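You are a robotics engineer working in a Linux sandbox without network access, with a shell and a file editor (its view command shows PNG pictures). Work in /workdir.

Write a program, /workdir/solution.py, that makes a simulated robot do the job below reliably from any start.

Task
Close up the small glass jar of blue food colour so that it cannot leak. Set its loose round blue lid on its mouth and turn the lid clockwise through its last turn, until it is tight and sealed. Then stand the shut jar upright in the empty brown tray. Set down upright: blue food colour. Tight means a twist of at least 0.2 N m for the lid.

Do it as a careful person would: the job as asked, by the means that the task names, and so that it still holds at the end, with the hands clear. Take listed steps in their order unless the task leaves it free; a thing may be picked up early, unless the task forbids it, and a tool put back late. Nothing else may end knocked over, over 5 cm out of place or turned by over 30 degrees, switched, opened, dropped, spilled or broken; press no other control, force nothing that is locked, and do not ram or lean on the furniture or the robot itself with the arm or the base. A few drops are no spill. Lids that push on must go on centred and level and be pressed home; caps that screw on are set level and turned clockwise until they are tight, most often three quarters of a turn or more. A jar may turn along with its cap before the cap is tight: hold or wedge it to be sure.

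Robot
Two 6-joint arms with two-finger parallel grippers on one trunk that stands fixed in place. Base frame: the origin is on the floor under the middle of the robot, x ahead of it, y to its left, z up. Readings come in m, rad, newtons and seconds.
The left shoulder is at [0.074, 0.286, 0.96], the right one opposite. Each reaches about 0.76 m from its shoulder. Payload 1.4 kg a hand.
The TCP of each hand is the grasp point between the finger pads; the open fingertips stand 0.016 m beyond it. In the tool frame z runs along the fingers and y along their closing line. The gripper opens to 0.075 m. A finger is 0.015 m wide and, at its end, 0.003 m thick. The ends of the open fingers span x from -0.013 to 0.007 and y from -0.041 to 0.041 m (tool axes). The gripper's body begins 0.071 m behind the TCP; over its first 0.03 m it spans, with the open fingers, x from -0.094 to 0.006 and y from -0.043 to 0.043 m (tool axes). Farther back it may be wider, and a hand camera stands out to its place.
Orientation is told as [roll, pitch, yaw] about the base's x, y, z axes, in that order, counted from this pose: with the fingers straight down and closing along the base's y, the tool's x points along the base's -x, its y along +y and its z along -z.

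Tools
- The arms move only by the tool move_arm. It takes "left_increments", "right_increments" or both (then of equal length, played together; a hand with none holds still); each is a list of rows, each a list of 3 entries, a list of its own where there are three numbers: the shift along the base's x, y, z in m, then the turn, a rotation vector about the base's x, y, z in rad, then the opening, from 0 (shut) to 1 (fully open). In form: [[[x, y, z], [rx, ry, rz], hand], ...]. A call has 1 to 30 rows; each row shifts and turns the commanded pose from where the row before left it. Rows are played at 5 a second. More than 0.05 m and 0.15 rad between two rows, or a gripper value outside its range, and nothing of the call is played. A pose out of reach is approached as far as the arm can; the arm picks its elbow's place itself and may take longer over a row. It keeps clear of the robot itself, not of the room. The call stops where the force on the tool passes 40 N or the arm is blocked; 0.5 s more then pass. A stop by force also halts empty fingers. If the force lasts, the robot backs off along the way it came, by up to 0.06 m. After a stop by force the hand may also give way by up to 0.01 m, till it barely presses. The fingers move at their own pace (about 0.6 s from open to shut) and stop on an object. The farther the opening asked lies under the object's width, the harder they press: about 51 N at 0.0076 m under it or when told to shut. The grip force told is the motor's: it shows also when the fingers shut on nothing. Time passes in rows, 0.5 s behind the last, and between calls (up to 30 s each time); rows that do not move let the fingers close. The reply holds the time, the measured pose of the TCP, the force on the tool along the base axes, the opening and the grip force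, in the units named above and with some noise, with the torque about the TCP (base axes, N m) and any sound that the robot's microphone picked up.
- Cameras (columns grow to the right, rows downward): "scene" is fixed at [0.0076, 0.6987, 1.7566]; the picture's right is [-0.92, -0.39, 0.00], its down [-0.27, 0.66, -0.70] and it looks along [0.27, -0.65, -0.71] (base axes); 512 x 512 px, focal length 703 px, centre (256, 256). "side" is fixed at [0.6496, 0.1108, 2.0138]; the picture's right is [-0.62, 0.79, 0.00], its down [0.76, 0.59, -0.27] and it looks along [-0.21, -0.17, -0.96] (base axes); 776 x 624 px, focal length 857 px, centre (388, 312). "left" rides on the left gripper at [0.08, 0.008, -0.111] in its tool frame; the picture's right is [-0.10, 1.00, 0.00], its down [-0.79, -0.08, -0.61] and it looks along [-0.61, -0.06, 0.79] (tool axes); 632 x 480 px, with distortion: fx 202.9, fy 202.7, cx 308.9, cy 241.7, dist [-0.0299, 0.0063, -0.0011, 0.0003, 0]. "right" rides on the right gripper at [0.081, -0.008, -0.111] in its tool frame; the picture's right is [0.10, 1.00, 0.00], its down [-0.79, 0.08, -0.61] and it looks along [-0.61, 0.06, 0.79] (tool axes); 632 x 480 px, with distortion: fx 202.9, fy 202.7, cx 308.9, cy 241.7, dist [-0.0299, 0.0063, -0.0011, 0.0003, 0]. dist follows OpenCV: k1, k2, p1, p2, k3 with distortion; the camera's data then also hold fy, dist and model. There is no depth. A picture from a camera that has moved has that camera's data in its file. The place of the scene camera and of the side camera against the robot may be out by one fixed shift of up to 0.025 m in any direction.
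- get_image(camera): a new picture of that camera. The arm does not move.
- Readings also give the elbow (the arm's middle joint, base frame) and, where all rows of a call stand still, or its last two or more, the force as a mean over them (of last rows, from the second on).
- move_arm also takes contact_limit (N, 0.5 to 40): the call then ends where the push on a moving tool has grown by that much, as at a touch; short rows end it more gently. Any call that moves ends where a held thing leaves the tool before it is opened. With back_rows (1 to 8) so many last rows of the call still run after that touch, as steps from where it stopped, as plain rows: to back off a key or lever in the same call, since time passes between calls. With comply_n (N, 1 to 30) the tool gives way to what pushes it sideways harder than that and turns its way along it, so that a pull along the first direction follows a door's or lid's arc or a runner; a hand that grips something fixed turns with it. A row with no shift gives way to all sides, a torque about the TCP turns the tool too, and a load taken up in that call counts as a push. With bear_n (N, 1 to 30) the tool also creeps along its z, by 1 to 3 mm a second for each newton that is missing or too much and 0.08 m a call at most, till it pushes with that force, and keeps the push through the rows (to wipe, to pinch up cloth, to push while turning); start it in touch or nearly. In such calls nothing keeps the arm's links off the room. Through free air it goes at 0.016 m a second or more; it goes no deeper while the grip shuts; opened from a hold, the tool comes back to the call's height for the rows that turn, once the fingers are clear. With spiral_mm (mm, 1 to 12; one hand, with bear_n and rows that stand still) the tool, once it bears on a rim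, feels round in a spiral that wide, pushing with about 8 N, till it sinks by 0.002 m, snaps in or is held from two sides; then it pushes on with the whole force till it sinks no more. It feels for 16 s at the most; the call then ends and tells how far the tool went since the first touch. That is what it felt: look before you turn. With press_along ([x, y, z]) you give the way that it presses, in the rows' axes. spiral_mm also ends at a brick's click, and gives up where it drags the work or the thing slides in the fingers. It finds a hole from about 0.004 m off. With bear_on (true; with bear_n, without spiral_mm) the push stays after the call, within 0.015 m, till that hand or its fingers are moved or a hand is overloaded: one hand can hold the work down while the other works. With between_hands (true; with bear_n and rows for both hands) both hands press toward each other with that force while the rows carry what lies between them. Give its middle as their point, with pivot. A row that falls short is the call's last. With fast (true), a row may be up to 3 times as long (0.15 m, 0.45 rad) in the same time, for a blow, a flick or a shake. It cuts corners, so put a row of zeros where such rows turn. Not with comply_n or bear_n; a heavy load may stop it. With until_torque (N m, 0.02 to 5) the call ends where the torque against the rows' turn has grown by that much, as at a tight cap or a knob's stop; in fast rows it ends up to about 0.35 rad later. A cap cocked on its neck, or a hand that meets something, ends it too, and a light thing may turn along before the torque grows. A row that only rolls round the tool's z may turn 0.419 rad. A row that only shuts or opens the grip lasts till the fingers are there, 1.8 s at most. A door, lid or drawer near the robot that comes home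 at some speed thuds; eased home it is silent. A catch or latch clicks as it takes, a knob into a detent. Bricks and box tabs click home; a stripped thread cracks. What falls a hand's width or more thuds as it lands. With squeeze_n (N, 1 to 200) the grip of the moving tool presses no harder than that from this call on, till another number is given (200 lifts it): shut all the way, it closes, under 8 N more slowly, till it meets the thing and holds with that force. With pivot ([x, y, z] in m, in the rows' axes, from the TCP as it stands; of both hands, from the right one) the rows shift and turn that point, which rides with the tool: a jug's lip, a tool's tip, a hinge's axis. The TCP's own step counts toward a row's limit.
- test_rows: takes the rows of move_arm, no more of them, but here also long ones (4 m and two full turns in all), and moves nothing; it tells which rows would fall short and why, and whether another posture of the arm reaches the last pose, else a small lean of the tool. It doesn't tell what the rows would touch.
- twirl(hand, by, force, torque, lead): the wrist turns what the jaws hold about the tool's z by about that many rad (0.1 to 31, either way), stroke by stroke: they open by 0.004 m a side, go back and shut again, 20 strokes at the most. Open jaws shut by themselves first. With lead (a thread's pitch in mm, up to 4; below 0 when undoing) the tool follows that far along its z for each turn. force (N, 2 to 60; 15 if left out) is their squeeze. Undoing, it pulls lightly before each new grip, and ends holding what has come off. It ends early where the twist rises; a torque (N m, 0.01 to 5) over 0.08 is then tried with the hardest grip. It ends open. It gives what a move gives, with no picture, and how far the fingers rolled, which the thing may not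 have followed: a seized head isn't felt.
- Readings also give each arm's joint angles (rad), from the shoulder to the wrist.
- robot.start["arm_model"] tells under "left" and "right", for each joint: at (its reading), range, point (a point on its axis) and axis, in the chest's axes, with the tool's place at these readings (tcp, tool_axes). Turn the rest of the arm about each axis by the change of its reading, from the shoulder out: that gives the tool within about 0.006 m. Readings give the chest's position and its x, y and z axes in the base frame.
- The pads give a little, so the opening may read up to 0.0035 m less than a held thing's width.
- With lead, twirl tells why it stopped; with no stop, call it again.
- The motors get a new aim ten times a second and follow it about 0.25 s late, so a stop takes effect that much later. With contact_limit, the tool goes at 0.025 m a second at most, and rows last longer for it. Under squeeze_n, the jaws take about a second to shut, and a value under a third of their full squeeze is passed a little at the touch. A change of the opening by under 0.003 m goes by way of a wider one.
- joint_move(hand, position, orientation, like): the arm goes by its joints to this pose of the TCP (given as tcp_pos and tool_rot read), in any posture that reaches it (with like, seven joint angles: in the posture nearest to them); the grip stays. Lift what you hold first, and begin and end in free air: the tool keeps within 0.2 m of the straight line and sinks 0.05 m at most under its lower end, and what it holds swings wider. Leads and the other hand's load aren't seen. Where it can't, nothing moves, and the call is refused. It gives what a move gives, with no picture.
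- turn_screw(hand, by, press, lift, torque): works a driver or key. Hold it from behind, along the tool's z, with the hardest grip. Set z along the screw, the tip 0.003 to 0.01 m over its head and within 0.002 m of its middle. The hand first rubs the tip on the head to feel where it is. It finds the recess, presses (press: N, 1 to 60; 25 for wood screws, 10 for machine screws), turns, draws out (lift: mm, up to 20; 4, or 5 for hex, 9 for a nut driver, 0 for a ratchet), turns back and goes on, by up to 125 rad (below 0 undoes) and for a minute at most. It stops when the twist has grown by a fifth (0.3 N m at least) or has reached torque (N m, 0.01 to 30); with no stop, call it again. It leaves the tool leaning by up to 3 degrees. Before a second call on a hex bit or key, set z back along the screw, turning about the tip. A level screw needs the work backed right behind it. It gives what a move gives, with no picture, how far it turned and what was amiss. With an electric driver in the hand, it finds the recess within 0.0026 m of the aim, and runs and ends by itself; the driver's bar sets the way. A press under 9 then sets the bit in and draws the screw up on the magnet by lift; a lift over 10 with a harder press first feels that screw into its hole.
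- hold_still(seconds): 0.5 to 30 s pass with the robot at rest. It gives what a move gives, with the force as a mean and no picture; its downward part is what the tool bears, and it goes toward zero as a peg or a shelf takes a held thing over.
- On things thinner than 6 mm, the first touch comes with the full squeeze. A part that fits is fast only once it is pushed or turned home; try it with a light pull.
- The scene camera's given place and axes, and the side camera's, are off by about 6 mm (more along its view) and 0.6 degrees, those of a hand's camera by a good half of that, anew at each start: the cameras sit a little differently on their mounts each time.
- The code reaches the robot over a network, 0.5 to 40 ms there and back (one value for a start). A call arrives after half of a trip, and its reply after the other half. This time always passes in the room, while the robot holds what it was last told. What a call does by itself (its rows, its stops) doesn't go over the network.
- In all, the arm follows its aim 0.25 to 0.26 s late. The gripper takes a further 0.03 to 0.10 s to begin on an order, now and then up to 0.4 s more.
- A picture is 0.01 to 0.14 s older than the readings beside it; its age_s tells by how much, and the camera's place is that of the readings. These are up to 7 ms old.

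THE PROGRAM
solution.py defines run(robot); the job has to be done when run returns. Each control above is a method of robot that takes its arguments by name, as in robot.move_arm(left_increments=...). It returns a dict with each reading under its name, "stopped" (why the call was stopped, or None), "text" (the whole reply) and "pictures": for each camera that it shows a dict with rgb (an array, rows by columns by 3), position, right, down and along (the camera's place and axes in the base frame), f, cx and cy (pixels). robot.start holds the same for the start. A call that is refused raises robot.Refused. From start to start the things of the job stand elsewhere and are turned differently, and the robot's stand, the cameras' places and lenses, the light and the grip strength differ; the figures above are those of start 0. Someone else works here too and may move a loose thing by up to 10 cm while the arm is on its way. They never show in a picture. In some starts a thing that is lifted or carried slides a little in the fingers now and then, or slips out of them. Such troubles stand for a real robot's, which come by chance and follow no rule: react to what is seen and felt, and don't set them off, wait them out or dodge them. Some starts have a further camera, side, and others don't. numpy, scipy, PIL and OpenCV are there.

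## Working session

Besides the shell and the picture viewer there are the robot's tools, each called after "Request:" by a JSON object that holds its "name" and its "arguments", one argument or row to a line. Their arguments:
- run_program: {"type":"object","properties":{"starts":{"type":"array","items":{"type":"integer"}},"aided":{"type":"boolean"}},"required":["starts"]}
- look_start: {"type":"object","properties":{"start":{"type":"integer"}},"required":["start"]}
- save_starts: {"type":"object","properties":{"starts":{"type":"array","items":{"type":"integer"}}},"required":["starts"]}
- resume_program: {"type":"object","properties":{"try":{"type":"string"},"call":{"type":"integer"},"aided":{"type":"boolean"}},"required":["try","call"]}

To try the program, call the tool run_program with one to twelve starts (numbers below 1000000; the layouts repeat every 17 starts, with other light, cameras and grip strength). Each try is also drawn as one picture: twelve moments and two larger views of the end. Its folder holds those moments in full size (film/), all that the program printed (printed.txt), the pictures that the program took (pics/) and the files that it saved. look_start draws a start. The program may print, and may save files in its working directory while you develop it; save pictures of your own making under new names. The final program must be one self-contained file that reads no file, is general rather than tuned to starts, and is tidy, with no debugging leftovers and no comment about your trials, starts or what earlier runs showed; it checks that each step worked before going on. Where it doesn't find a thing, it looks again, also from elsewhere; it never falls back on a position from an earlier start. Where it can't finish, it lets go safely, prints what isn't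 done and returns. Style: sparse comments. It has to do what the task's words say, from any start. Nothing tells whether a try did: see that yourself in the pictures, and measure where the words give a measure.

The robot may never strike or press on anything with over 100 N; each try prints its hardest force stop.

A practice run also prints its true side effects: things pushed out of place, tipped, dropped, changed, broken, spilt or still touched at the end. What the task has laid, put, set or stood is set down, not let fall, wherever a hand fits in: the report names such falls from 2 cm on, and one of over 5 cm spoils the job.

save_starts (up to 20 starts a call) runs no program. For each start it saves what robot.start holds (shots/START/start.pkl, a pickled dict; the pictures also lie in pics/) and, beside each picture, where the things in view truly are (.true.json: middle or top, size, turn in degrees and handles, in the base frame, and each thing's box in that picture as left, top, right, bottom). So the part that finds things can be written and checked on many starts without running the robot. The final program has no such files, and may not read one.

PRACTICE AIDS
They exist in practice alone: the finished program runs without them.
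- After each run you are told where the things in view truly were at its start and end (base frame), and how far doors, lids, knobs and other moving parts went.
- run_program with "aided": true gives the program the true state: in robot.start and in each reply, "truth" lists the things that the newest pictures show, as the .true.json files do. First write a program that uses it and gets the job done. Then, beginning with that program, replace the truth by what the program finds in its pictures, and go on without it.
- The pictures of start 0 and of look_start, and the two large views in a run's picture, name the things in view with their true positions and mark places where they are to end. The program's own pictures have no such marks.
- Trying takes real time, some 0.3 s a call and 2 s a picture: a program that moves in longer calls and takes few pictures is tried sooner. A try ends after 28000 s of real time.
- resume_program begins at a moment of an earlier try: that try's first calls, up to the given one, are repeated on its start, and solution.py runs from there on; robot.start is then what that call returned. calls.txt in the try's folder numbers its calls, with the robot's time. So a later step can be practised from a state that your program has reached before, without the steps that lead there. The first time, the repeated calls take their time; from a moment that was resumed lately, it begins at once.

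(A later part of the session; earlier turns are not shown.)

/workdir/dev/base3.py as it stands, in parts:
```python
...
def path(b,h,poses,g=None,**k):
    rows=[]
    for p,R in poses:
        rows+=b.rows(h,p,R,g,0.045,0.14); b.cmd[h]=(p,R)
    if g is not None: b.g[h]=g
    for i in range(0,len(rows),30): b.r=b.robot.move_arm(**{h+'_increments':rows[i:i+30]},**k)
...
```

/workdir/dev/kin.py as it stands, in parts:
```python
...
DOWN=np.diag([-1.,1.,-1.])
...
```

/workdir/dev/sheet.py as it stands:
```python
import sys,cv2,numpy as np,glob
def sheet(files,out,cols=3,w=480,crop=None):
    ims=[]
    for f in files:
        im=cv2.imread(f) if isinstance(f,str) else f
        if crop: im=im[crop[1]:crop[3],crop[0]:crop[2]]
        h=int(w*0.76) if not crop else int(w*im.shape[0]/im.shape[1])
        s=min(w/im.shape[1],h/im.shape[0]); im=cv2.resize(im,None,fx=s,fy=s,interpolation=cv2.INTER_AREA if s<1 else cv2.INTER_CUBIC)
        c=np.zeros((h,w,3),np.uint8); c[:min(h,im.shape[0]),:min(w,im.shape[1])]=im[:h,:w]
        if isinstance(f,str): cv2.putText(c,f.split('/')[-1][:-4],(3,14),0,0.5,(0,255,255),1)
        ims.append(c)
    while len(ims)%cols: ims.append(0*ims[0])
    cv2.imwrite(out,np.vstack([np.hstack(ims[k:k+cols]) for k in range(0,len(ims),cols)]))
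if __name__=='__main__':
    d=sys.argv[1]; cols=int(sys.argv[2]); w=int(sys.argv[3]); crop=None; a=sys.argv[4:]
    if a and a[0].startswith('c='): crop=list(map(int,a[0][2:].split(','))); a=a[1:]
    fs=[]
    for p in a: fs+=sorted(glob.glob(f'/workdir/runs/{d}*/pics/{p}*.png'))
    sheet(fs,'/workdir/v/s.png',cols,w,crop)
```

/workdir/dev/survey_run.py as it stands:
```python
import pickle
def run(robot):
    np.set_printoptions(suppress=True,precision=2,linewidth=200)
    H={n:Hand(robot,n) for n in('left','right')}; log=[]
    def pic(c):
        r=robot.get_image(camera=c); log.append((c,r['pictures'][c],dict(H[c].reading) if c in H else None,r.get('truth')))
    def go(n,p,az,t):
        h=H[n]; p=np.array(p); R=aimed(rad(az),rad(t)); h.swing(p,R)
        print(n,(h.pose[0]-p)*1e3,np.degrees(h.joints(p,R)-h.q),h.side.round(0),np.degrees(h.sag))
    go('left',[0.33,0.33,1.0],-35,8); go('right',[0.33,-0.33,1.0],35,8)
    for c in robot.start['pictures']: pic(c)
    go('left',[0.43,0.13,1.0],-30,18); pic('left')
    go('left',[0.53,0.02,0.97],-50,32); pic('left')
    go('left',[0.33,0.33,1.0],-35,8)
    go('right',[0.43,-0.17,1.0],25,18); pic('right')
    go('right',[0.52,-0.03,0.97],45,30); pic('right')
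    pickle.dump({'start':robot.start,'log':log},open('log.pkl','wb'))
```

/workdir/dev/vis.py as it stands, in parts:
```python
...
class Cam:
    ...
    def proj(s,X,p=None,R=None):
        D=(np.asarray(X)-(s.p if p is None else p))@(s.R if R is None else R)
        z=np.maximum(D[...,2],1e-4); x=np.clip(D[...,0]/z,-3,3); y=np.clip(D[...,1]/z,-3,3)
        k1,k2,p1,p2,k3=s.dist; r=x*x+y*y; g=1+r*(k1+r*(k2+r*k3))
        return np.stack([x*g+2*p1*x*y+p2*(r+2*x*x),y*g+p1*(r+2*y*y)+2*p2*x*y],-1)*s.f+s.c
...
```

Request:
{"name": "run_program", "arguments": {
  "starts": [900013,900014,900015,900016,900017],
  "aided": true
}}

```text
start 900013: the program ran to its end; ended at 16 s after 15 calls; force stops 0; side effects: none; picture: runs/012_start900013/film.png
truly, at the start (base frame, m): blue food colour jar middle [0.464, -0.175, 0.81], turned -22.0 degrees; rack tray top [0.289, 0.168, 0.763], turned -132.0 degrees; spare tray middle [0.289, 0.168, 0.768], turned -132.0 degrees; lid middle [0.622, -0.212, 0.769], turned -45.0 degrees; dessert fork middle [0.298, 0.395, 0.767], turned -43.0 degrees; leaf jelly middle [0.43, 0.36, 0.773]; leaf jelly middle [0.465, 0.344, 0.773]; fork tray middle [0.298, 0.411, 0.768], turned -44.0 degrees; leaf jelly middle [0.5, 0.337, 0.773]; dessert fork middle [0.297, 0.428, 0.767], turned 137.0 degrees; leaf jelly middle [0.533, 0.322, 0.773]; leaf jelly middle [0.475, 0.386, 0.773]; leaf jelly middle [0.445, 0.407, 0.773]; leaf jelly middle [0.567, 0.313, 0.773]; tall cup middle [0.634, 0.223, 0.783], turned 156.0 degrees; leaf jelly middle [0.51, 0.38, 0.773]
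truly, at the end (base frame, m): blue food colour jar middle [0.464, -0.175, 0.81], turned -22.0 degrees; rack tray top [0.289, 0.168, 0.763], turned -132.0 degrees; hair tie crimp middle [0.653, 0.024, 0.762], turned -45.0 degrees; dessert fork middle [0.298, 0.395, 0.767], turned -43.0 degrees; fork tray middle [0.298, 0.411, 0.768], turned -44.0 degrees; leaf jelly middle [0.43, 0.36, 0.773]; dessert fork middle [0.297, 0.428, 0.767], turned 137.0 degrees; hair tie middle [0.67, 0.041, 0.762]; leaf jelly middle [0.465, 0.344, 0.773]; leaf jelly middle [0.445, 0.407, 0.773]; lid middle [0.622, -0.212, 0.769], turned -45.0 degrees; leaf jelly middle [0.475, 0.386, 0.773]; leaf jelly middle [0.5, 0.337, 0.773]; spare tray middle [0.289, 0.168, 0.768], turned -132.0 degrees; hair tie middle [0.735, 0.003, 0.762]; blossom jelly middle [0.467, 0.453, 0.771]
left [-0.5  0.   0.4] [ 0.11  0.13 -0.06 -0.04  0.2   0.1 ] [ 1. -1.  1. -1.  1.  1.] [ 0.05  0.07 -0.03 -0.02  0.1   0.05]
right [-1.1 -1.2  1.7] [ 0.37  0.14  0.26 -0.46  0.21  0.26] [-1. -1. -1.  1. -1. -1.] [0.18 0.07 0.13 0.   0.11 0.13]
left [ 1.2  0.1 -3.8] [-0.14 -0.27 -0.47  0.59 -0.26 -0.48] [-1.  1. -1. -1. -1. -1.] [-0.01 -0.07 -0.26  0.28 -0.03 -0.19]
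left [ 1.7 -0.8  3. ] [ 0.03 -0.47  1.43 -0.55  0.22  0.33] [-1.  1. -1. -1.  1.  1.] [-0.   -0.3   0.31  0.    0.08 -0.03]
left [-2.3  0.1  3.1] [-0.16  0.46  0.24 -0.67 -0.18 -0.05] [ 1. -1.  1.  1. -1.  1.] [-0.08 -0.07  0.43 -0.33 -0.01 -0.05]
right [-1.3  1.2 -2. ] [-0.28 -0.03 -0.38  0.13 -0.21 -0.38] [ 1.  1. -1. -1.  1.  1.] [ 0.05  0.05 -0.06  0.07  0.   -0.06]
right [1.3 3.4 0.6] [-0.33 -0.   -0.07  0.77 -0.31 -0.2 ] [ 1.  1. -1. -1. -1. -1.] [-0.12  0.05 -0.1   0.45 -0.15 -0.16]

start 900014: the program ran to its end; ended at 17 s after 15 calls; force stops 0; side effects: none; picture: runs/012_start900014/film.png
truly, at the start (base frame, m): blue food colour jar middle [0.51, -0.165, 0.81], turned -102.0 degrees; rack tray top [0.273, 0.127, 0.763], turned -153.0 degrees; spare tray middle [0.273, 0.127, 0.768], turned -153.0 degrees; lid middle [0.587, -0.177, 0.769], turned -45.0 degrees; hair tie crimp middle [0.618, 0.059, 0.762], turned -45.0 degrees; hair tie middle [0.634, 0.076, 0.762]; leaf jelly middle [0.429, 0.379, 0.773]; leaf jelly middle [0.395, 0.395, 0.773]; tall cup middle [0.598, 0.258, 0.783], turned 156.0 degrees; leaf jelly middle [0.465, 0.372, 0.773]; leaf jelly middle [0.498, 0.357, 0.773]; dessert fork middle [0.263, 0.43, 0.767], turned -43.0 degrees
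truly, at the end (base frame, m): blue food colour jar middle [0.51, -0.165, 0.81], turned -102.0 degrees; rack tray top [0.273, 0.127, 0.763], turned -153.0 degrees; hair tie crimp middle [0.618, 0.059, 0.762], turned -45.0 degrees; leaf jelly middle [0.395, 0.395, 0.773]; lid middle [0.587, -0.177, 0.769], turned -45.0 degrees; leaf jelly middle [0.429, 0.379, 0.773]; hair tie middle [0.634, 0.076, 0.762]; dessert fork middle [0.263, 0.43, 0.767], turned -43.0 degrees; hair tie crimp middle [0.684, 0.022, 0.762], turned -45.0 degrees; leaf jelly middle [0.41, 0.443, 0.773]; fork tray middle [0.262, 0.446, 0.768], turned -44.0 degrees; leaf jelly middle [0.465, 0.372, 0.773]; leaf jelly middle [0.44, 0.421, 0.773]; dessert fork middle [0.262, 0.463, 0.767], turned 137.0 degrees; hair tie middle [0.7, 0.038, 0.762]; leaf jelly middle [0.475, 0.415, 0.773]
left [ 1.6 -1.8  0.8] [ 0.35 -0.01  0.2   0.17 -0.03  0.26] [ 1. -1.  1. -1.  1.  1.] [ 0.17 -0.    0.1   0.09 -0.02  0.13]
right [-1.7  0.6  0.4] [ 0.07  0.38 -0.28 -0.1   0.31  0.14] [-1. -1. -1.  1. -1. -1.] [0.04 0.19 0.   0.   0.16 0.07]
left [ 1.1  0.4 -1.3] [-0.1  -0.48  0.43 -0.24  0.02 -0.02] [-1.  1. -1. -1. -1. -1.] [ 0.12 -0.25  0.32 -0.03 -0.    0.12]
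left [-0.3  1.  -0.1] [-0.04  0.64 -1.21  0.73  0.17  0.17] [-1.  1. -1. -1.  1.  1.] [ 0.1   0.07 -0.26  0.33  0.08  0.2 ]
left [-2.2  0.   1.8] [ 0.    0.23  0.16 -0.63  0.03 -0.08] [ 1. -1.  1.  1. -1.  1.] [ 0.1   0.19 -0.18  0.01  0.1   0.16]
right [ 2.1  0.9 -1.6] [-0.04 -0.81  0.78 -0.26 -0.08 -0.16] [ 1.  1. -1. -1.  1.  1.] [ 0.02 -0.22  0.39 -0.13  0.12 -0.01]
right [ 0.4 -0.7  0.9] [-0.05  0.46 -0.68  0.53 -0.43 -0.  ] [ 1.  1. -1. -1. -1. -1.] [-0.01  0.01  0.05  0.14 -0.1  -0.01]

start 900015: the program ran to its end; ended at 17 s after 15 calls; force stops 0; side effects: none; picture: runs/012_start900015/film.png
truly, at the start (base frame, m): blue food colour jar middle [0.465, 0.072, 0.81], turned -33.0 degrees; rack tray top [0.336, 0.244, 0.763], turned -136.0 degrees; spare tray middle [0.336, 0.244, 0.768], turned -136.0 degrees; lid middle [0.622, -0.07, 0.769], turned -45.0 degrees; leaf jelly middle [0.43, 0.501, 0.773]; leaf jelly middle [0.465, 0.485, 0.773]; dessert fork middle [0.298, 0.536, 0.767], turned -43.0 degrees
truly, at the end (base frame, m): blue food colour jar middle [0.465, 0.072, 0.81], turned -33.0 degrees; rack tray top [0.336, 0.244, 0.763], turned -136.0 degrees; lid middle [0.622, -0.07, 0.769], turned -45.0 degrees; spare tray middle [0.336, 0.244, 0.768], turned -136.0 degrees; leaf jelly middle [0.43, 0.501, 0.773]; leaf jelly middle [0.465, 0.485, 0.773]; dessert fork middle [0.298, 0.536, 0.767], turned -43.0 degrees; hair tie crimp middle [0.653, 0.166, 0.762], turned -45.0 degrees; leaf jelly middle [0.5, 0.479, 0.773]; fork tray middle [0.298, 0.553, 0.768], turned -44.0 degrees; hair tie crimp middle [0.719, 0.128, 0.762], turned -45.0 degrees; hair tie middle [0.67, 0.182, 0.762]; leaf jelly middle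 [0.533, 0.464, 0.773]; leaf jelly middle [0.475, 0.527, 0.773]; leaf jelly middle [0.445, 0.549, 0.773]; dessert fork middle [0.297, 0.569, 0.767], turned 137.0 degrees
left [ 0.8 -0.1  0.5] [0.18 0.11 0.   0.23 0.3  0.31] [ 1. -1.  1. -1.  1.  1.] [0.09 0.05 0.   0.11 0.15 0.15]
right [ 0.  -0.5  0.6] [ 0.03  0.17 -0.04  0.08 -0.14 -0.09] [-1. -1.  1. -1. -1. -1.] [ 0.02  0.08 -0.02  0.04 -0.07 -0.05]
left [ 0.5 -0.1 -0.3] [-0.1  -0.02 -0.05  0.15 -0.31 -0.39] [-1.  1. -1. -1. -1. -1.] [ 0.04  0.04 -0.02  0.19 -0.   -0.04]
left [ 0.5  0.5 -1.5] [-0.08  0.26 -0.86  0.68 -0.02  0.03] [-1.  1. -1. -1.  1.  1.] [-0.    0.17 -0.45  0.53 -0.01 -0.02]
left [-1.4  0.7  2.7] [ 0.05  0.11  0.48 -0.74  0.33 -0.09] [ 1. -1.  1.  1. -1.  1.] [ 0.02  0.23 -0.21  0.16  0.15 -0.07]
right [ 0.1 -0.7 -1.7] [ 0.04 -0.21 -0.07 -0.01 -0.1   0.14] [ 1.  1. -1. -1.  1.  1.] [ 0.04 -0.02 -0.05  0.04 -0.12  0.02]
right [ 0.   0.  -1.1] [-0.05  0.1  -0.43  0.34 -0.18 -0.11] [ 1.  1. -1. -1. -1. -1.] [ 0.01  0.03 -0.27  0.2  -0.21 -0.03]

start 900016: the program ran to its end; ended at 16 s after 15 calls; force stops 0; side effects: none; picture: runs/012_start900016/film.png
truly, at the start (base frame, m): blue food colour jar middle [0.588, -0.049, 0.81], turned -137.0 degrees; rack tray top [0.42, 0.143, 0.763], turned -64.0 degrees; spare tray middle [0.42, 0.143, 0.768], turned -64.0 degrees; lid middle [0.658, -0.106, 0.769], turned -45.0 degrees; dessert fork middle [0.334, 0.501, 0.767], turned -43.0 degrees; leaf jelly middle [0.465, 0.465, 0.773]; leaf jelly middle [0.5, 0.45, 0.773]
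truly, at the end (base frame, m): blue food colour jar middle [0.588, -0.049, 0.81], turned -137.0 degrees; rack tray top [0.42, 0.143, 0.763], turned -64.0 degrees; lid middle [0.658, -0.106, 0.769], turned -45.0 degrees; spare tray middle [0.42, 0.143, 0.768], turned -64.0 degrees; dessert fork middle [0.334, 0.501, 0.767], turned -43.0 degrees; leaf jelly middle [0.465, 0.465, 0.773]; fork tray middle [0.333, 0.517, 0.768], turned -44.0 degrees; hair tie crimp middle [0.689, 0.13, 0.762], turned -45.0 degrees; leaf jelly middle [0.5, 0.45, 0.773]; dessert fork middle [0.333, 0.534, 0.767], turned 137.0 degrees; hair tie middle [0.705, 0.146, 0.762]; leaf jelly middle [0.536, 0.443, 0.773]; leaf jelly middle [0.481, 0.513, 0.773]; hair tie crimp middle [0.755, 0.093, 0.762], turned -45.0 degrees; leaf jelly middle [0.51, 0.491, 0.773]; leaf jelly middle [0.569, 0.428, 0.773]
left [0.  0.9 0.6] [-0.08  0.34 -0.21  0.29  0.21  0.17] [ 1. -1.  1. -1.  1.  1.] [-0.04  0.17 -0.1   0.14  0.11  0.09]
right [0.4 0.1 0.1] [-0.08  0.22 -0.2   0.32 -0.11 -0.1 ] [-1. -1.  1. -1. -1. -1.] [-0.04  0.11 -0.1   0.16 -0.06 -0.05]
left [-0.1 -2.1 -2.3] [ 0.16 -0.21 -0.22  0.33 -0.33 -0.15] [-1.  1. -1. -1. -1. -1.] [ 0.04  0.06 -0.21  0.31 -0.06  0.01]
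left [-0.2 -1.8  0.9] [ 0.19 -0.48  1.09 -0.61  0.1   0.15] [-1.  1. -1. -1.  1.  1.] [ 0.13 -0.18  0.34  0.   -0.01  0.09]
left [-2.3  0.  -0.1] [-0.    0.09 -0.14 -0.38  0.07  0.12] [ 1. -1.  1.  1. -1.  1.] [ 0.13 -0.13  0.27 -0.19  0.03  0.15]
right [-0.5  1.3 -1. ] [-0.27 -0.25  0.15 -0.18 -0.19 -0.16] [ 1.  1. -1. -1.  1.  1.] [-0.18 -0.02 -0.02  0.07 -0.15 -0.13]
right [0.1 1.2 1.2] [-0.11  0.48 -0.73  0.75 -0.    0.01] [ 1.  1. -1. -1. -1. -1.] [-0.23  0.22 -0.39  0.45 -0.16 -0.12]

start 900017: the program ran to its end; ended at 17 s after 15 calls; force stops 0; side effects: none; picture: runs/012_start900017/film.png
truly, at the start (base frame, m): blue food colour jar middle [0.579, -0.084, 0.81], turned 128.0 degrees; rack tray top [0.39, 0.113, 0.763], turned 51.0 degrees; spare tray middle [0.39, 0.113, 0.768], turned 51.0 degrees; lid middle [0.552, -0.141, 0.769], turned -45.0 degrees; hair tie crimp middle [0.583, 0.095, 0.762], turned -45.0 degrees; hair tie middle [0.599, 0.111, 0.762]; tall cup middle [0.563, 0.293, 0.783], turned 156.0 degrees; leaf jelly middle [0.394, 0.414, 0.773]; leaf jelly middle [0.463, 0.393, 0.773]; leaf jelly middle [0.43, 0.408, 0.773]; leaf jelly middle [0.359, 0.43, 0.773]; leaf jelly middle [0.497, 0.384, 0.773]; hair tie crimp middle [0.648, 0.058, 0.762], turned -45.0 degrees; hair tie middle [0.665, 0.074, 0.762]; cup lid middle [0.582, 0.352, 0.785], turned 156.0 degrees; leaf jelly middle [0.404, 0.456, 0.773]
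truly, at the end (base frame, m): blue food colour jar middle [0.579, -0.084, 0.81], turned 128.0 degrees; rack tray top [0.39, 0.113, 0.763], turned 51.0 degrees; lid middle [0.552, -0.141, 0.769], turned -45.0 degrees; hair tie crimp middle [0.583, 0.095, 0.762], turned -45.0 degrees; leaf jelly middle [0.359, 0.43, 0.773]; leaf jelly middle [0.394, 0.414, 0.773]; hair tie crimp middle [0.648, 0.058, 0.762], turned -45.0 degrees; leaf jelly middle [0.43, 0.408, 0.773]; hair tie middle [0.599, 0.111, 0.762]; leaf jelly middle [0.404, 0.456, 0.773]; leaf jelly middle [0.463, 0.393, 0.773]; hair tie middle [0.665, 0.074, 0.762]; leaf jelly middle [0.375, 0.478, 0.773]; leaf jelly middle [0.439, 0.451, 0.773]; spare tray middle [0.39, 0.113, 0.768], turned 51.0 degrees; dessert fork middle [0.228, 0.465, 0.767], turned -43.0 degrees
left [ 1.3 -1.2  1.5] [ 0.29 -0.02  0.36 -0.03  0.09  0.25] [ 1. -1.  1. -1.  1.  1.] [ 0.14 -0.01  0.18 -0.02  0.04  0.13]
right [ 0.1 -1.  -0.1] [ 0.07  0.03 -0.06  0.11 -0.24 -0.05] [-1. -1.  1.  0. -1. -1.] [ 0.03  0.01 -0.03  0.   -0.12 -0.02]
left [ 1.4  0.9 -3. ] [-0.14 -0.42 -0.05  0.19  0.16  0.06] [-1.  1. -1. -1. -1. -1.] [ 0.08 -0.22  0.16  0.08  0.12  0.15]
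left [-3.4  1.3  0.7] [ 0.02  0.81 -1.18 -0.02 -0.15 -0.22] [-1.  1. -1. -1.  1.  1.] [ 0.09  0.19 -0.42  0.07  0.05  0.05]
left [-1.2  3.5  2. ] [-0.78  0.44  0.02 -0.21 -0.18 -0.65] [ 1. -1.  1.  1. -1.  1.] [-0.3   0.41 -0.41 -0.03 -0.04 -0.28]
right [ 0.6  2.7 -3.3] [-0.24 -0.52 -0.01  0.28  0.18 -0.24] [ 1.  1. -1. -1.  1.  1.] [-0.09 -0.25 -0.04  0.14 -0.03 -0.14]
right [ 0.1 -1.1  0.2] [ 0.08  0.35 -0.6   0.36 -0.09 -0.01] [ 1.  1. -1. -1. -1. -1.] [-0.05 -0.07 -0.33  0.32 -0.07 -0.15]
```

```bash
cd /workdir; sed -i 's/^        print(n,(h.pose.*$//' dev/survey_run.py; cat src/a_head.py src/b_arm.py dev/survey_run.py > solution.py; python3 -c "import solution"; echo $((1013%17))
```

```text
10
```

Request:
{"name": "run_program", "arguments": {
  "starts": [1013,1014,1015,1016,1017],
  "aided": true
}}

```text
start 1013: the program ran to its end; ended at 16 s after 15 calls; force stops 0; side effects: none; picture: runs/013_start1013/film.png
truly, at the start (base frame, m): blue food colour jar middle [0.521, -0.053, 0.81], turned 115.0 degrees; rack tray top [0.383, 0.204, 0.763], turned -35.0 degrees; spare tray middle [0.383, 0.204, 0.768], turned -35.0 degrees; lid middle [0.658, -0.106, 0.769], turned -45.0 degrees; leaf jelly middle [0.465, 0.465, 0.773]; hair tie crimp middle [0.689, 0.13, 0.762], turned -45.0 degrees; leaf jelly middle [0.5, 0.45, 0.773]; dessert fork middle [0.334, 0.501, 0.767], turned -43.0 degrees; leaf jelly middle [0.536, 0.443, 0.773]; hair tie middle [0.705, 0.146, 0.762]; leaf jelly middle [0.569, 0.428, 0.773]; tall cup middle [0.669, 0.328, 0.783], turned 156.0 degrees; fork tray middle [0.333, 0.517, 0.768], turned -44.0 degrees
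truly, at the end (base frame, m): blue food colour jar middle [0.521, -0.053, 0.81], turned 115.0 degrees; rack tray top [0.383, 0.204, 0.763], turned -35.0 degrees; lid middle [0.658, -0.106, 0.769], turned -45.0 degrees; spare tray middle [0.383, 0.204, 0.768], turned -35.0 degrees; dessert fork middle [0.334, 0.501, 0.767], turned -43.0 degrees; fork tray middle [0.333, 0.517, 0.768], turned -44.0 degrees; leaf jelly middle [0.465, 0.465, 0.773]; leaf jelly middle [0.5, 0.45, 0.773]; dessert fork middle [0.333, 0.534, 0.767], turned 137.0 degrees; hair tie crimp middle [0.689, 0.13, 0.762], turned -45.0 degrees; hair tie middle [0.705, 0.146, 0.762]; leaf jelly middle [0.536, 0.443, 0.773]; leaf jelly middle [0.481, 0.513, 0.773]; leaf jelly middle [0.51, 0.491, 0.773]; hair tie crimp middle [0.755, 0.093, 0.762], turned -45.0 degrees; leaf jelly middle [0.569, 0.428, 0.773]

start 1014: the program ran to its end; ended at 16 s after 15 calls; force stops 0; side effects: none; picture: runs/013_start1014/film.png
truly, at the start (base frame, m): blue food colour jar middle [0.553, -0.057, 0.81], turned 92.0 degrees; rack tray top [0.296, 0.173, 0.763], turned 27.0 degrees; spare tray middle [0.296, 0.173, 0.768], turned 27.0 degrees; lid middle [0.658, -0.177, 0.769], turned -45.0 degrees; dessert fork middle [0.334, 0.43, 0.767], turned -43.0 degrees; leaf jelly middle [0.465, 0.395, 0.773]; leaf jelly middle [0.5, 0.379, 0.773]; fork tray middle [0.333, 0.446, 0.768], turned -44.0 degrees; leaf jelly middle [0.536, 0.372, 0.773]; leaf jelly middle [0.569, 0.357, 0.773]; dessert fork middle [0.333, 0.463, 0.767], turned 137.0 degrees; leaf jelly middle [0.51, 0.421, 0.773]; leaf jelly middle [0.481, 0.443, 0.773]; leaf jelly middle [0.603, 0.348, 0.773]; tall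 cup middle [0.669, 0.258, 0.783], turned 156.0 degrees; leaf jelly middle [0.545, 0.415, 0.773]
truly, at the end (base frame, m): blue food colour jar middle [0.553, -0.057, 0.81], turned 92.0 degrees; rack tray top [0.296, 0.173, 0.763], turned 27.0 degrees; dessert fork middle [0.334, 0.43, 0.767], turned -43.0 degrees; fork tray middle [0.333, 0.446, 0.768], turned -44.0 degrees; dessert fork middle [0.333, 0.463, 0.767], turned 137.0 degrees; lid middle [0.658, -0.177, 0.769], turned -45.0 degrees; leaf jelly middle [0.465, 0.395, 0.773]; hair tie crimp middle [0.689, 0.059, 0.762], turned -45.0 degrees; spare tray middle [0.296, 0.173, 0.768], turned 27.0 degrees; leaf jelly middle [0.5, 0.379, 0.773]; hair tie middle [0.705, 0.076, 0.762]; leaf jelly middle [0.481, 0.443, 0.773]; leaf jelly middle [0.51, 0.421, 0.773]; leaf jelly middle [0.536, 0.372, 0.773]; rose jelly middle [0.371, 0.557, 0.773]; leaf jelly middle [0.545, 0.415, 0.773]

start 1015: the program ran to its end; ended at 16 s after 15 calls; force stops 0; side effects: none; picture: runs/013_start1015/film.png
truly, at the start (base frame, m): blue food colour jar middle [0.514, -0.233, 0.81], turned 141.0 degrees; rack tray top [0.358, 0.158, 0.763], turned 39.0 degrees; spare tray middle [0.358, 0.158, 0.768], turned 39.0 degrees; lid middle [0.587, -0.177, 0.769], turned -45.0 degrees; hair tie middle [0.634, 0.076, 0.762]; leaf jelly middle [0.429, 0.379, 0.773]; leaf jelly middle [0.395, 0.395, 0.773]; tall cup middle [0.598, 0.258, 0.783], turned 156.0 degrees; leaf jelly middle [0.465, 0.372, 0.773]; leaf jelly middle [0.498, 0.357, 0.773]; dessert fork middle [0.263, 0.43, 0.767], turned -43.0 degrees
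truly, at the end (base frame, m): blue food colour jar middle [0.514, -0.233, 0.81], turned 141.0 degrees; rack tray top [0.358, 0.158, 0.763], turned 39.0 degrees; hair tie crimp middle [0.618, 0.059, 0.762], turned -45.0 degrees; lid middle [0.587, -0.177, 0.769], turned -45.0 degrees; leaf jelly middle [0.395, 0.395, 0.773]; leaf jelly middle [0.429, 0.379, 0.773]; hair tie middle [0.634, 0.076, 0.762]; dessert fork middle [0.263, 0.43, 0.767], turned -43.0 degrees; leaf jelly middle [0.41, 0.443, 0.773]; leaf jelly middle [0.465, 0.372, 0.773]; fork tray middle [0.262, 0.446, 0.768], turned -44.0 degrees; leaf jelly middle [0.44, 0.421, 0.773]; dessert fork middle [0.262, 0.463, 0.767], turned 137.0 degrees; hair tie middle [0.7, 0.038, 0.762]; leaf jelly middle [0.475, 0.415, 0.773]; leaf jelly middle [0.498, 0.357, 0.773]

start 1016: the program ran to its end; ended at 16 s after 15 calls; force stops 0; side effects: none; picture: runs/013_start1016/film.png
truly, at the start (base frame, m): blue food colour jar middle [0.509, 0.064, 0.81], turned -63.0 degrees; rack tray top [0.228, 0.177, 0.763], turned -118.0 degrees; spare tray middle [0.228, 0.177, 0.768], turned -118.0 degrees; lid middle [0.552, -0.141, 0.769], turned -45.0 degrees; leaf jelly middle [0.394, 0.414, 0.773]; leaf jelly middle [0.359, 0.43, 0.773]; leaf jelly middle [0.43, 0.408, 0.773]; leaf jelly middle [0.463, 0.393, 0.773]; tall cup middle [0.563, 0.293, 0.783], turned 156.0 degrees; leaf jelly middle [0.497, 0.384, 0.773]; dessert fork middle [0.228, 0.465, 0.767], turned -43.0 degrees; leaf jelly middle [0.404, 0.456, 0.773]; leaf jelly middle [0.439, 0.451, 0.773]; leaf jelly middle [0.375, 0.478, 0.773]; fork tray middle [0.227, 0.482, 0.768], turned -44.0 degrees; leaf jelly middle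 [0.475, 0.434, 0.773]
truly, at the end (base frame, m): blue food colour jar middle [0.509, 0.064, 0.81], turned -63.0 degrees; rack tray top [0.228, 0.177, 0.763], turned -118.0 degrees; lid middle [0.552, -0.141, 0.769], turned -45.0 degrees; leaf jelly middle [0.359, 0.43, 0.773]; leaf jelly middle [0.394, 0.414, 0.773]; hair tie crimp middle [0.583, 0.095, 0.762], turned -45.0 degrees; leaf jelly middle [0.43, 0.408, 0.773]; hair tie crimp middle [0.648, 0.058, 0.762], turned -45.0 degrees; hair tie middle [0.599, 0.111, 0.762]; leaf jelly middle [0.404, 0.456, 0.773]; leaf jelly middle [0.463, 0.393, 0.773]; leaf jelly middle [0.375, 0.478, 0.773]; hair tie middle [0.665, 0.074, 0.762]; leaf jelly middle [0.439, 0.451, 0.773]; dessert fork middle [0.228, 0.465, 0.767], turned -43.0 degrees; leaf jelly middle [0.497, 0.384, 0.773]

start 1017: the program ran to its end; ended at 17 s after 15 calls; force stops 0; side effects: none; picture: runs/013_start1017/film.png
truly, at the start (base frame, m): blue food colour jar middle [0.752, -0.148, 0.81], turned 118.0 degrees; rack tray top [0.448, 0.062, 0.763], turned 30.0 degrees; spare tray middle [0.448, 0.062, 0.768], turned 30.0 degrees; dessert fork middle [0.334, 0.43, 0.767], turned -43.0 degrees; lid middle [0.658, -0.177, 0.769], turned -45.0 degrees; leaf jelly middle [0.465, 0.395, 0.773]; fork tray middle [0.333, 0.446, 0.768], turned -44.0 degrees; leaf jelly middle [0.5, 0.379, 0.773]
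truly, at the end (base frame, m): blue food colour jar middle [0.752, -0.148, 0.81], turned 118.0 degrees; rack tray top [0.448, 0.062, 0.763], turned 30.0 degrees; spare tray middle [0.448, 0.062, 0.768], turned 30.0 degrees; dessert fork middle [0.334, 0.43, 0.767], turned -43.0 degrees; fork tray middle [0.333, 0.446, 0.768], turned -44.0 degrees; dessert fork middle [0.333, 0.463, 0.767], turned 137.0 degrees; leaf jelly middle [0.465, 0.395, 0.773]; lid middle [0.658, -0.177, 0.769], turned -45.0 degrees; hair tie crimp middle [0.689, 0.059, 0.762], turned -45.0 degrees; leaf jelly middle [0.5, 0.379, 0.773]; leaf jelly middle [0.481, 0.443, 0.773]; hair tie middle [0.705, 0.076, 0.762]; leaf jelly middle [0.51, 0.421, 0.773]; leaf jelly middle [0.536, 0.372, 0.773]; rose jelly middle [0.371, 0.557, 0.773]; leaf jelly middle [0.545, 0.415, 0.773]
```

```bash
cd /workdir; ls runs/013_start1017/pics; cd v; python3 -c "
import sys; sys.path.insert(0,'../dev')
from sheet import *
fs=sorted(glob.glob('/workdir/runs/013_start1017/pics/*.png'))
print(len(fs)); sheet(fs[-8:],'s.png',4,480)"
```

```text
000_left.json
000_left.png
000_right.json
000_right.png
000_scene.json
000_scene.png
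000_side.json
000_side.png
004_scene.json
004_scene.png
005_right.json
005_right.png
006_left.json
006_left.png
007_side.json
007_side.png
009_left.json
009_left.png
011_left.json
011_left.png
015_right.json
015_right.png
017_right.json
017_right.png
12
```

View /workdir/v/s.png

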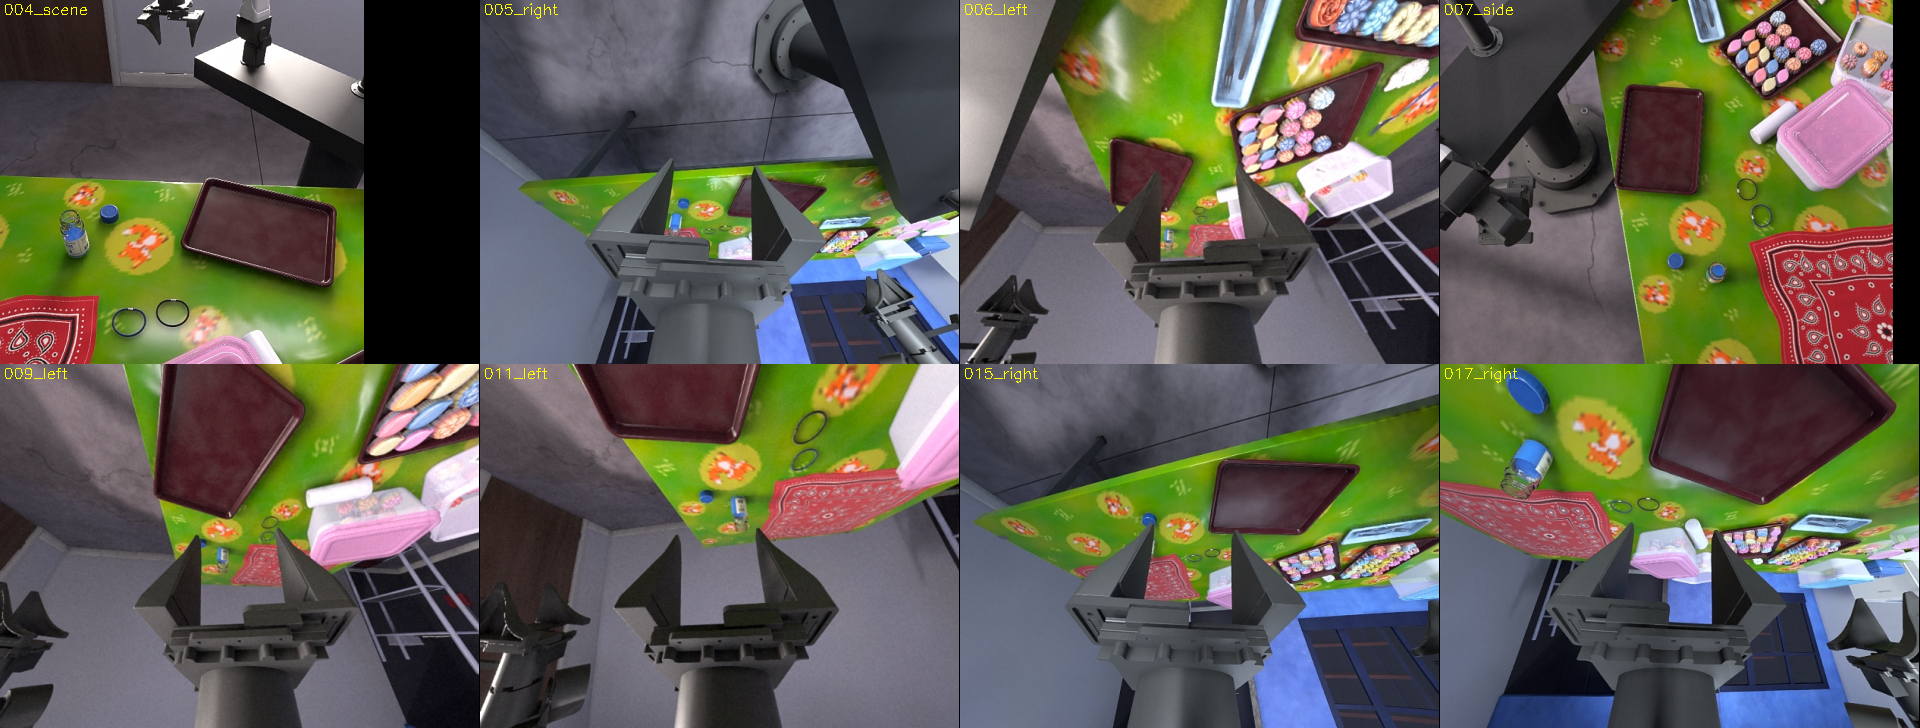

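```bash
cd /workdir; cat > dev/data.py <<'E'
import pickle,glob,numpy as np,cv2,sys
sys.path.insert(0,'/workdir'); sys.path.insert(0,'/workdir/dev')
np.set_printoptions(suppress=True,precision=2,linewidth=200)
FILES=sorted(glob.glob('/workdir/runs/01[0-3]*/log.pkl'))
def load(i): return pickle.load(open(FILES[i],'rb'))
def truth(d):
    T={}
    for t in d['start']['truth']+sum([l[3] for l in d['log']],[]): T[{'blue food colour jar':'jar','spare tray':'tray'}.get(t['name'],t['name'])]=t
    return T
E
cat > dev/t1.py <<'E'
from data import *
from vis import Cam
rows=[]
for i in range(0,23,3):
    d=load(i); T=truth(d); row=[]
    for c,p,r,_ in d['log']:
        if len(row) in(1,2) and c in('left','right') and p is d['log'][1][1] or p is d['log'][2][1]: continue
        cam=Cam(p); m=(np.array(T['jar']['centre'])+T['lid']['centre'])/2; uv=cam.proj(T['jar']['centre'])
        im=cv2.warpAffine(p['rgb'],np.array([[2,0,130-2*uv[0]],[0,2,120-2*uv[1]]]),(260,240),flags=cv2.INTER_CUBIC); row.append(im)
    rows.append(np.hstack(row))
cv2.imwrite('/workdir/v/s.png',np.vstack(rows[:6])[...,::-1])
E
cd dev; python3 t1.py
```

```text
(no output)
```

View /workdir/v/s.png

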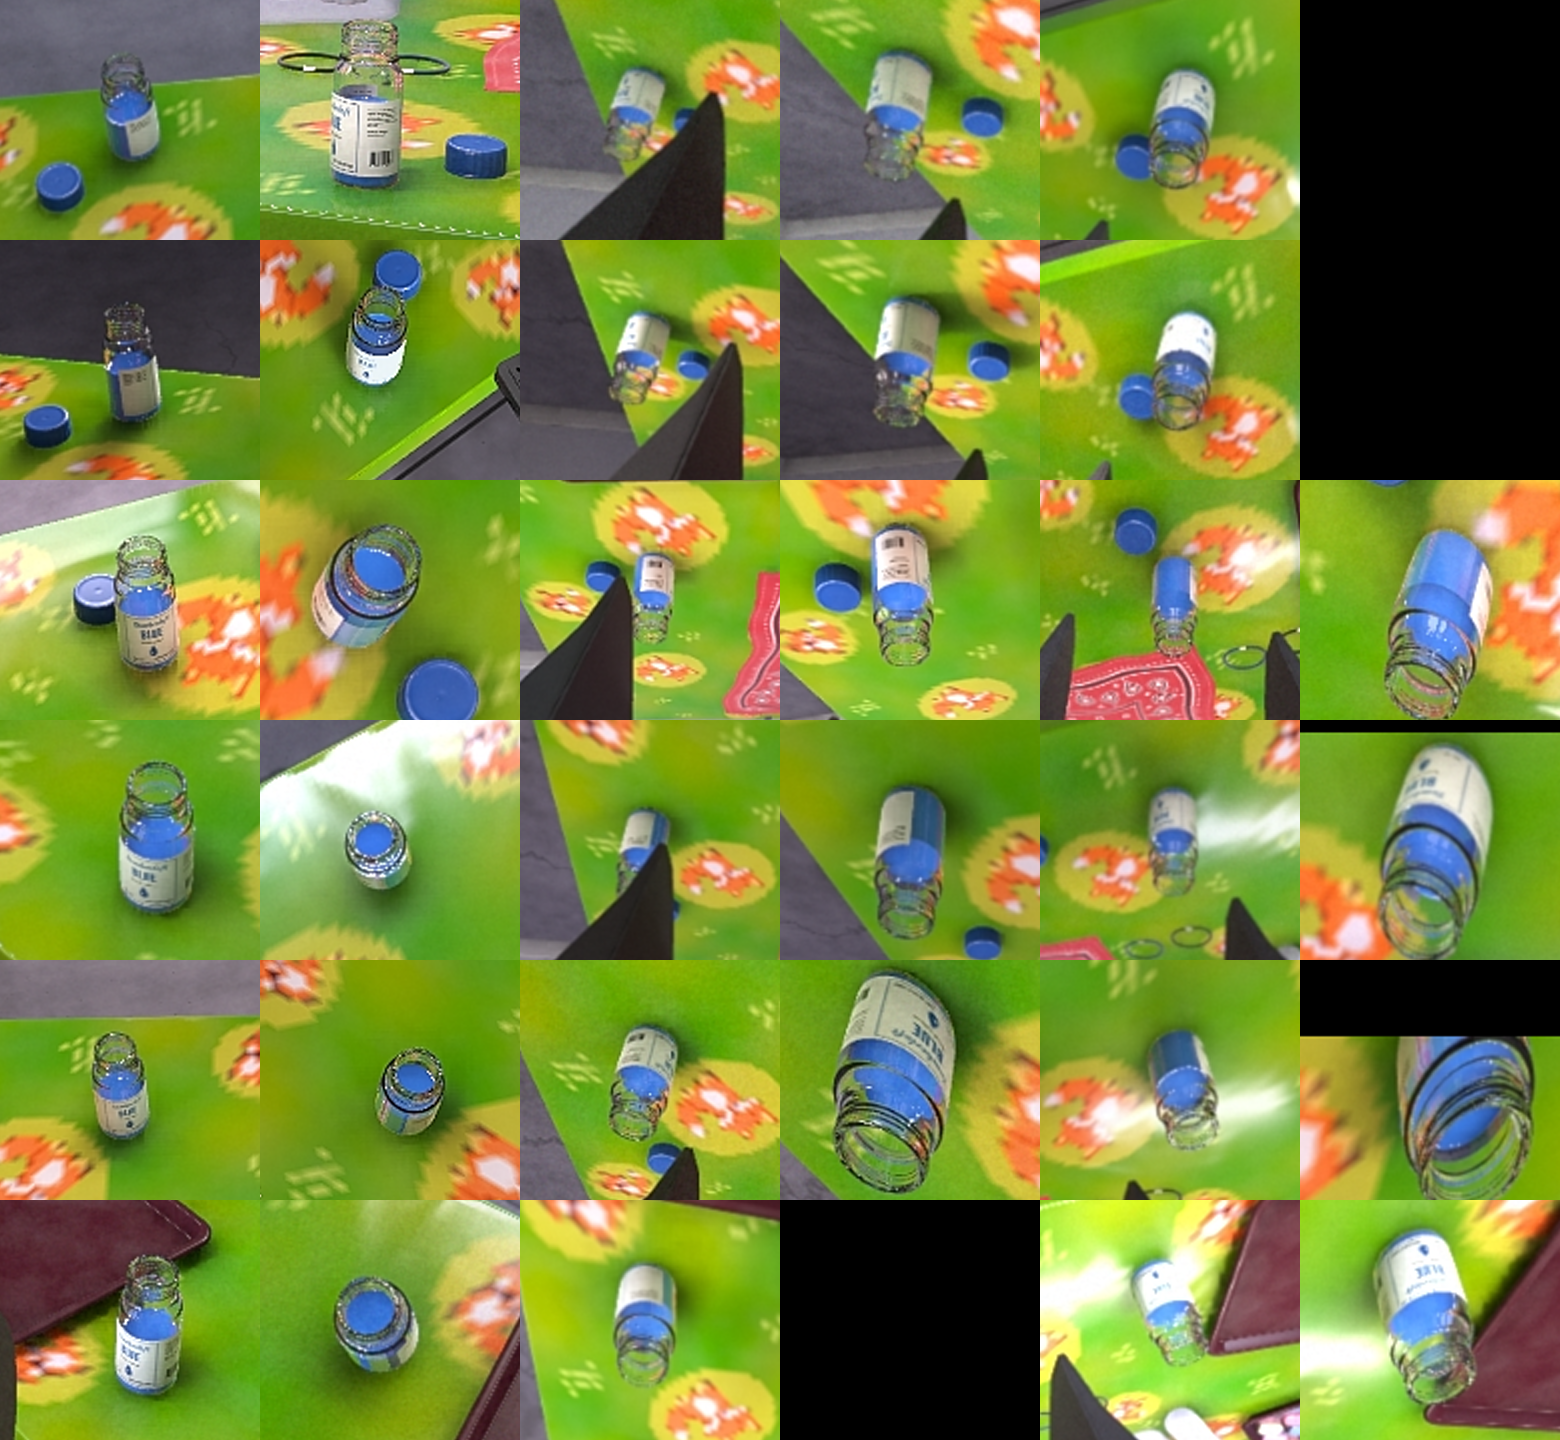

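```bash
cd /workdir/dev; cat > t1.py <<'E'
from data import *
from vis import Cam
from kin import *
from data import load
rows=[]
for i in range(0,23,6):
    d=load(i); row=[]
    for h in('left','right'):
        P=[(d['start']['pictures'][h],d['start'])]+[(p,r) for c,p,r,_ in d['log'] if c==h]
        im=np.mean([p['rgb'] for p,r in P],0)
        p,r=P[0]; cam=Cam(p); t=np.array(r[h+'_tcp_pos']); R=Rot.from_euler('xyz',r[h+'_tool_rot']).as_matrix()@DOWN
        if i==0: print(h,(cam.p-t)@R,R.T@cam.R)
        im=cv2.resize(np.clip(255*(im[200:320,200:420]/255)**0.6,0,255).astype('u1'),None,fx=4,fy=4,interpolation=cv2.INTER_CUBIC)
        for s in(1,-1):
            for q in([0.007,0.0375,0.016],[-0.013,0.0375,0.016],[0.007,0.041,0.016],[0.007,0.0375,-0.02],[0.007,0.064,-0.058],[-0.05,0.0375,-0.04]):
                uv=(cam.proj(t+R@(np.array(q)*[1,s,1]))-[200,200]+0.5)*4
                cv2.circle(im,tuple(uv.astype(int)),2,(255,0,0),-1)
        row.append(im)
    rows.append(np.hstack(row))
cv2.imwrite('/workdir/v/s.png',np.vstack(rows[:3])[...,::-1])
E
python3 t1.py
```

```text
left [ 0.08  0.01 -0.11] [[-0.1  -0.79 -0.61]
 [ 1.   -0.08 -0.06]
 [-0.   -0.61  0.79]]
right [ 0.08 -0.01 -0.11] [[ 0.1  -0.79 -0.61]
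 [ 1.    0.08  0.06]
 [-0.   -0.61  0.79]]
```

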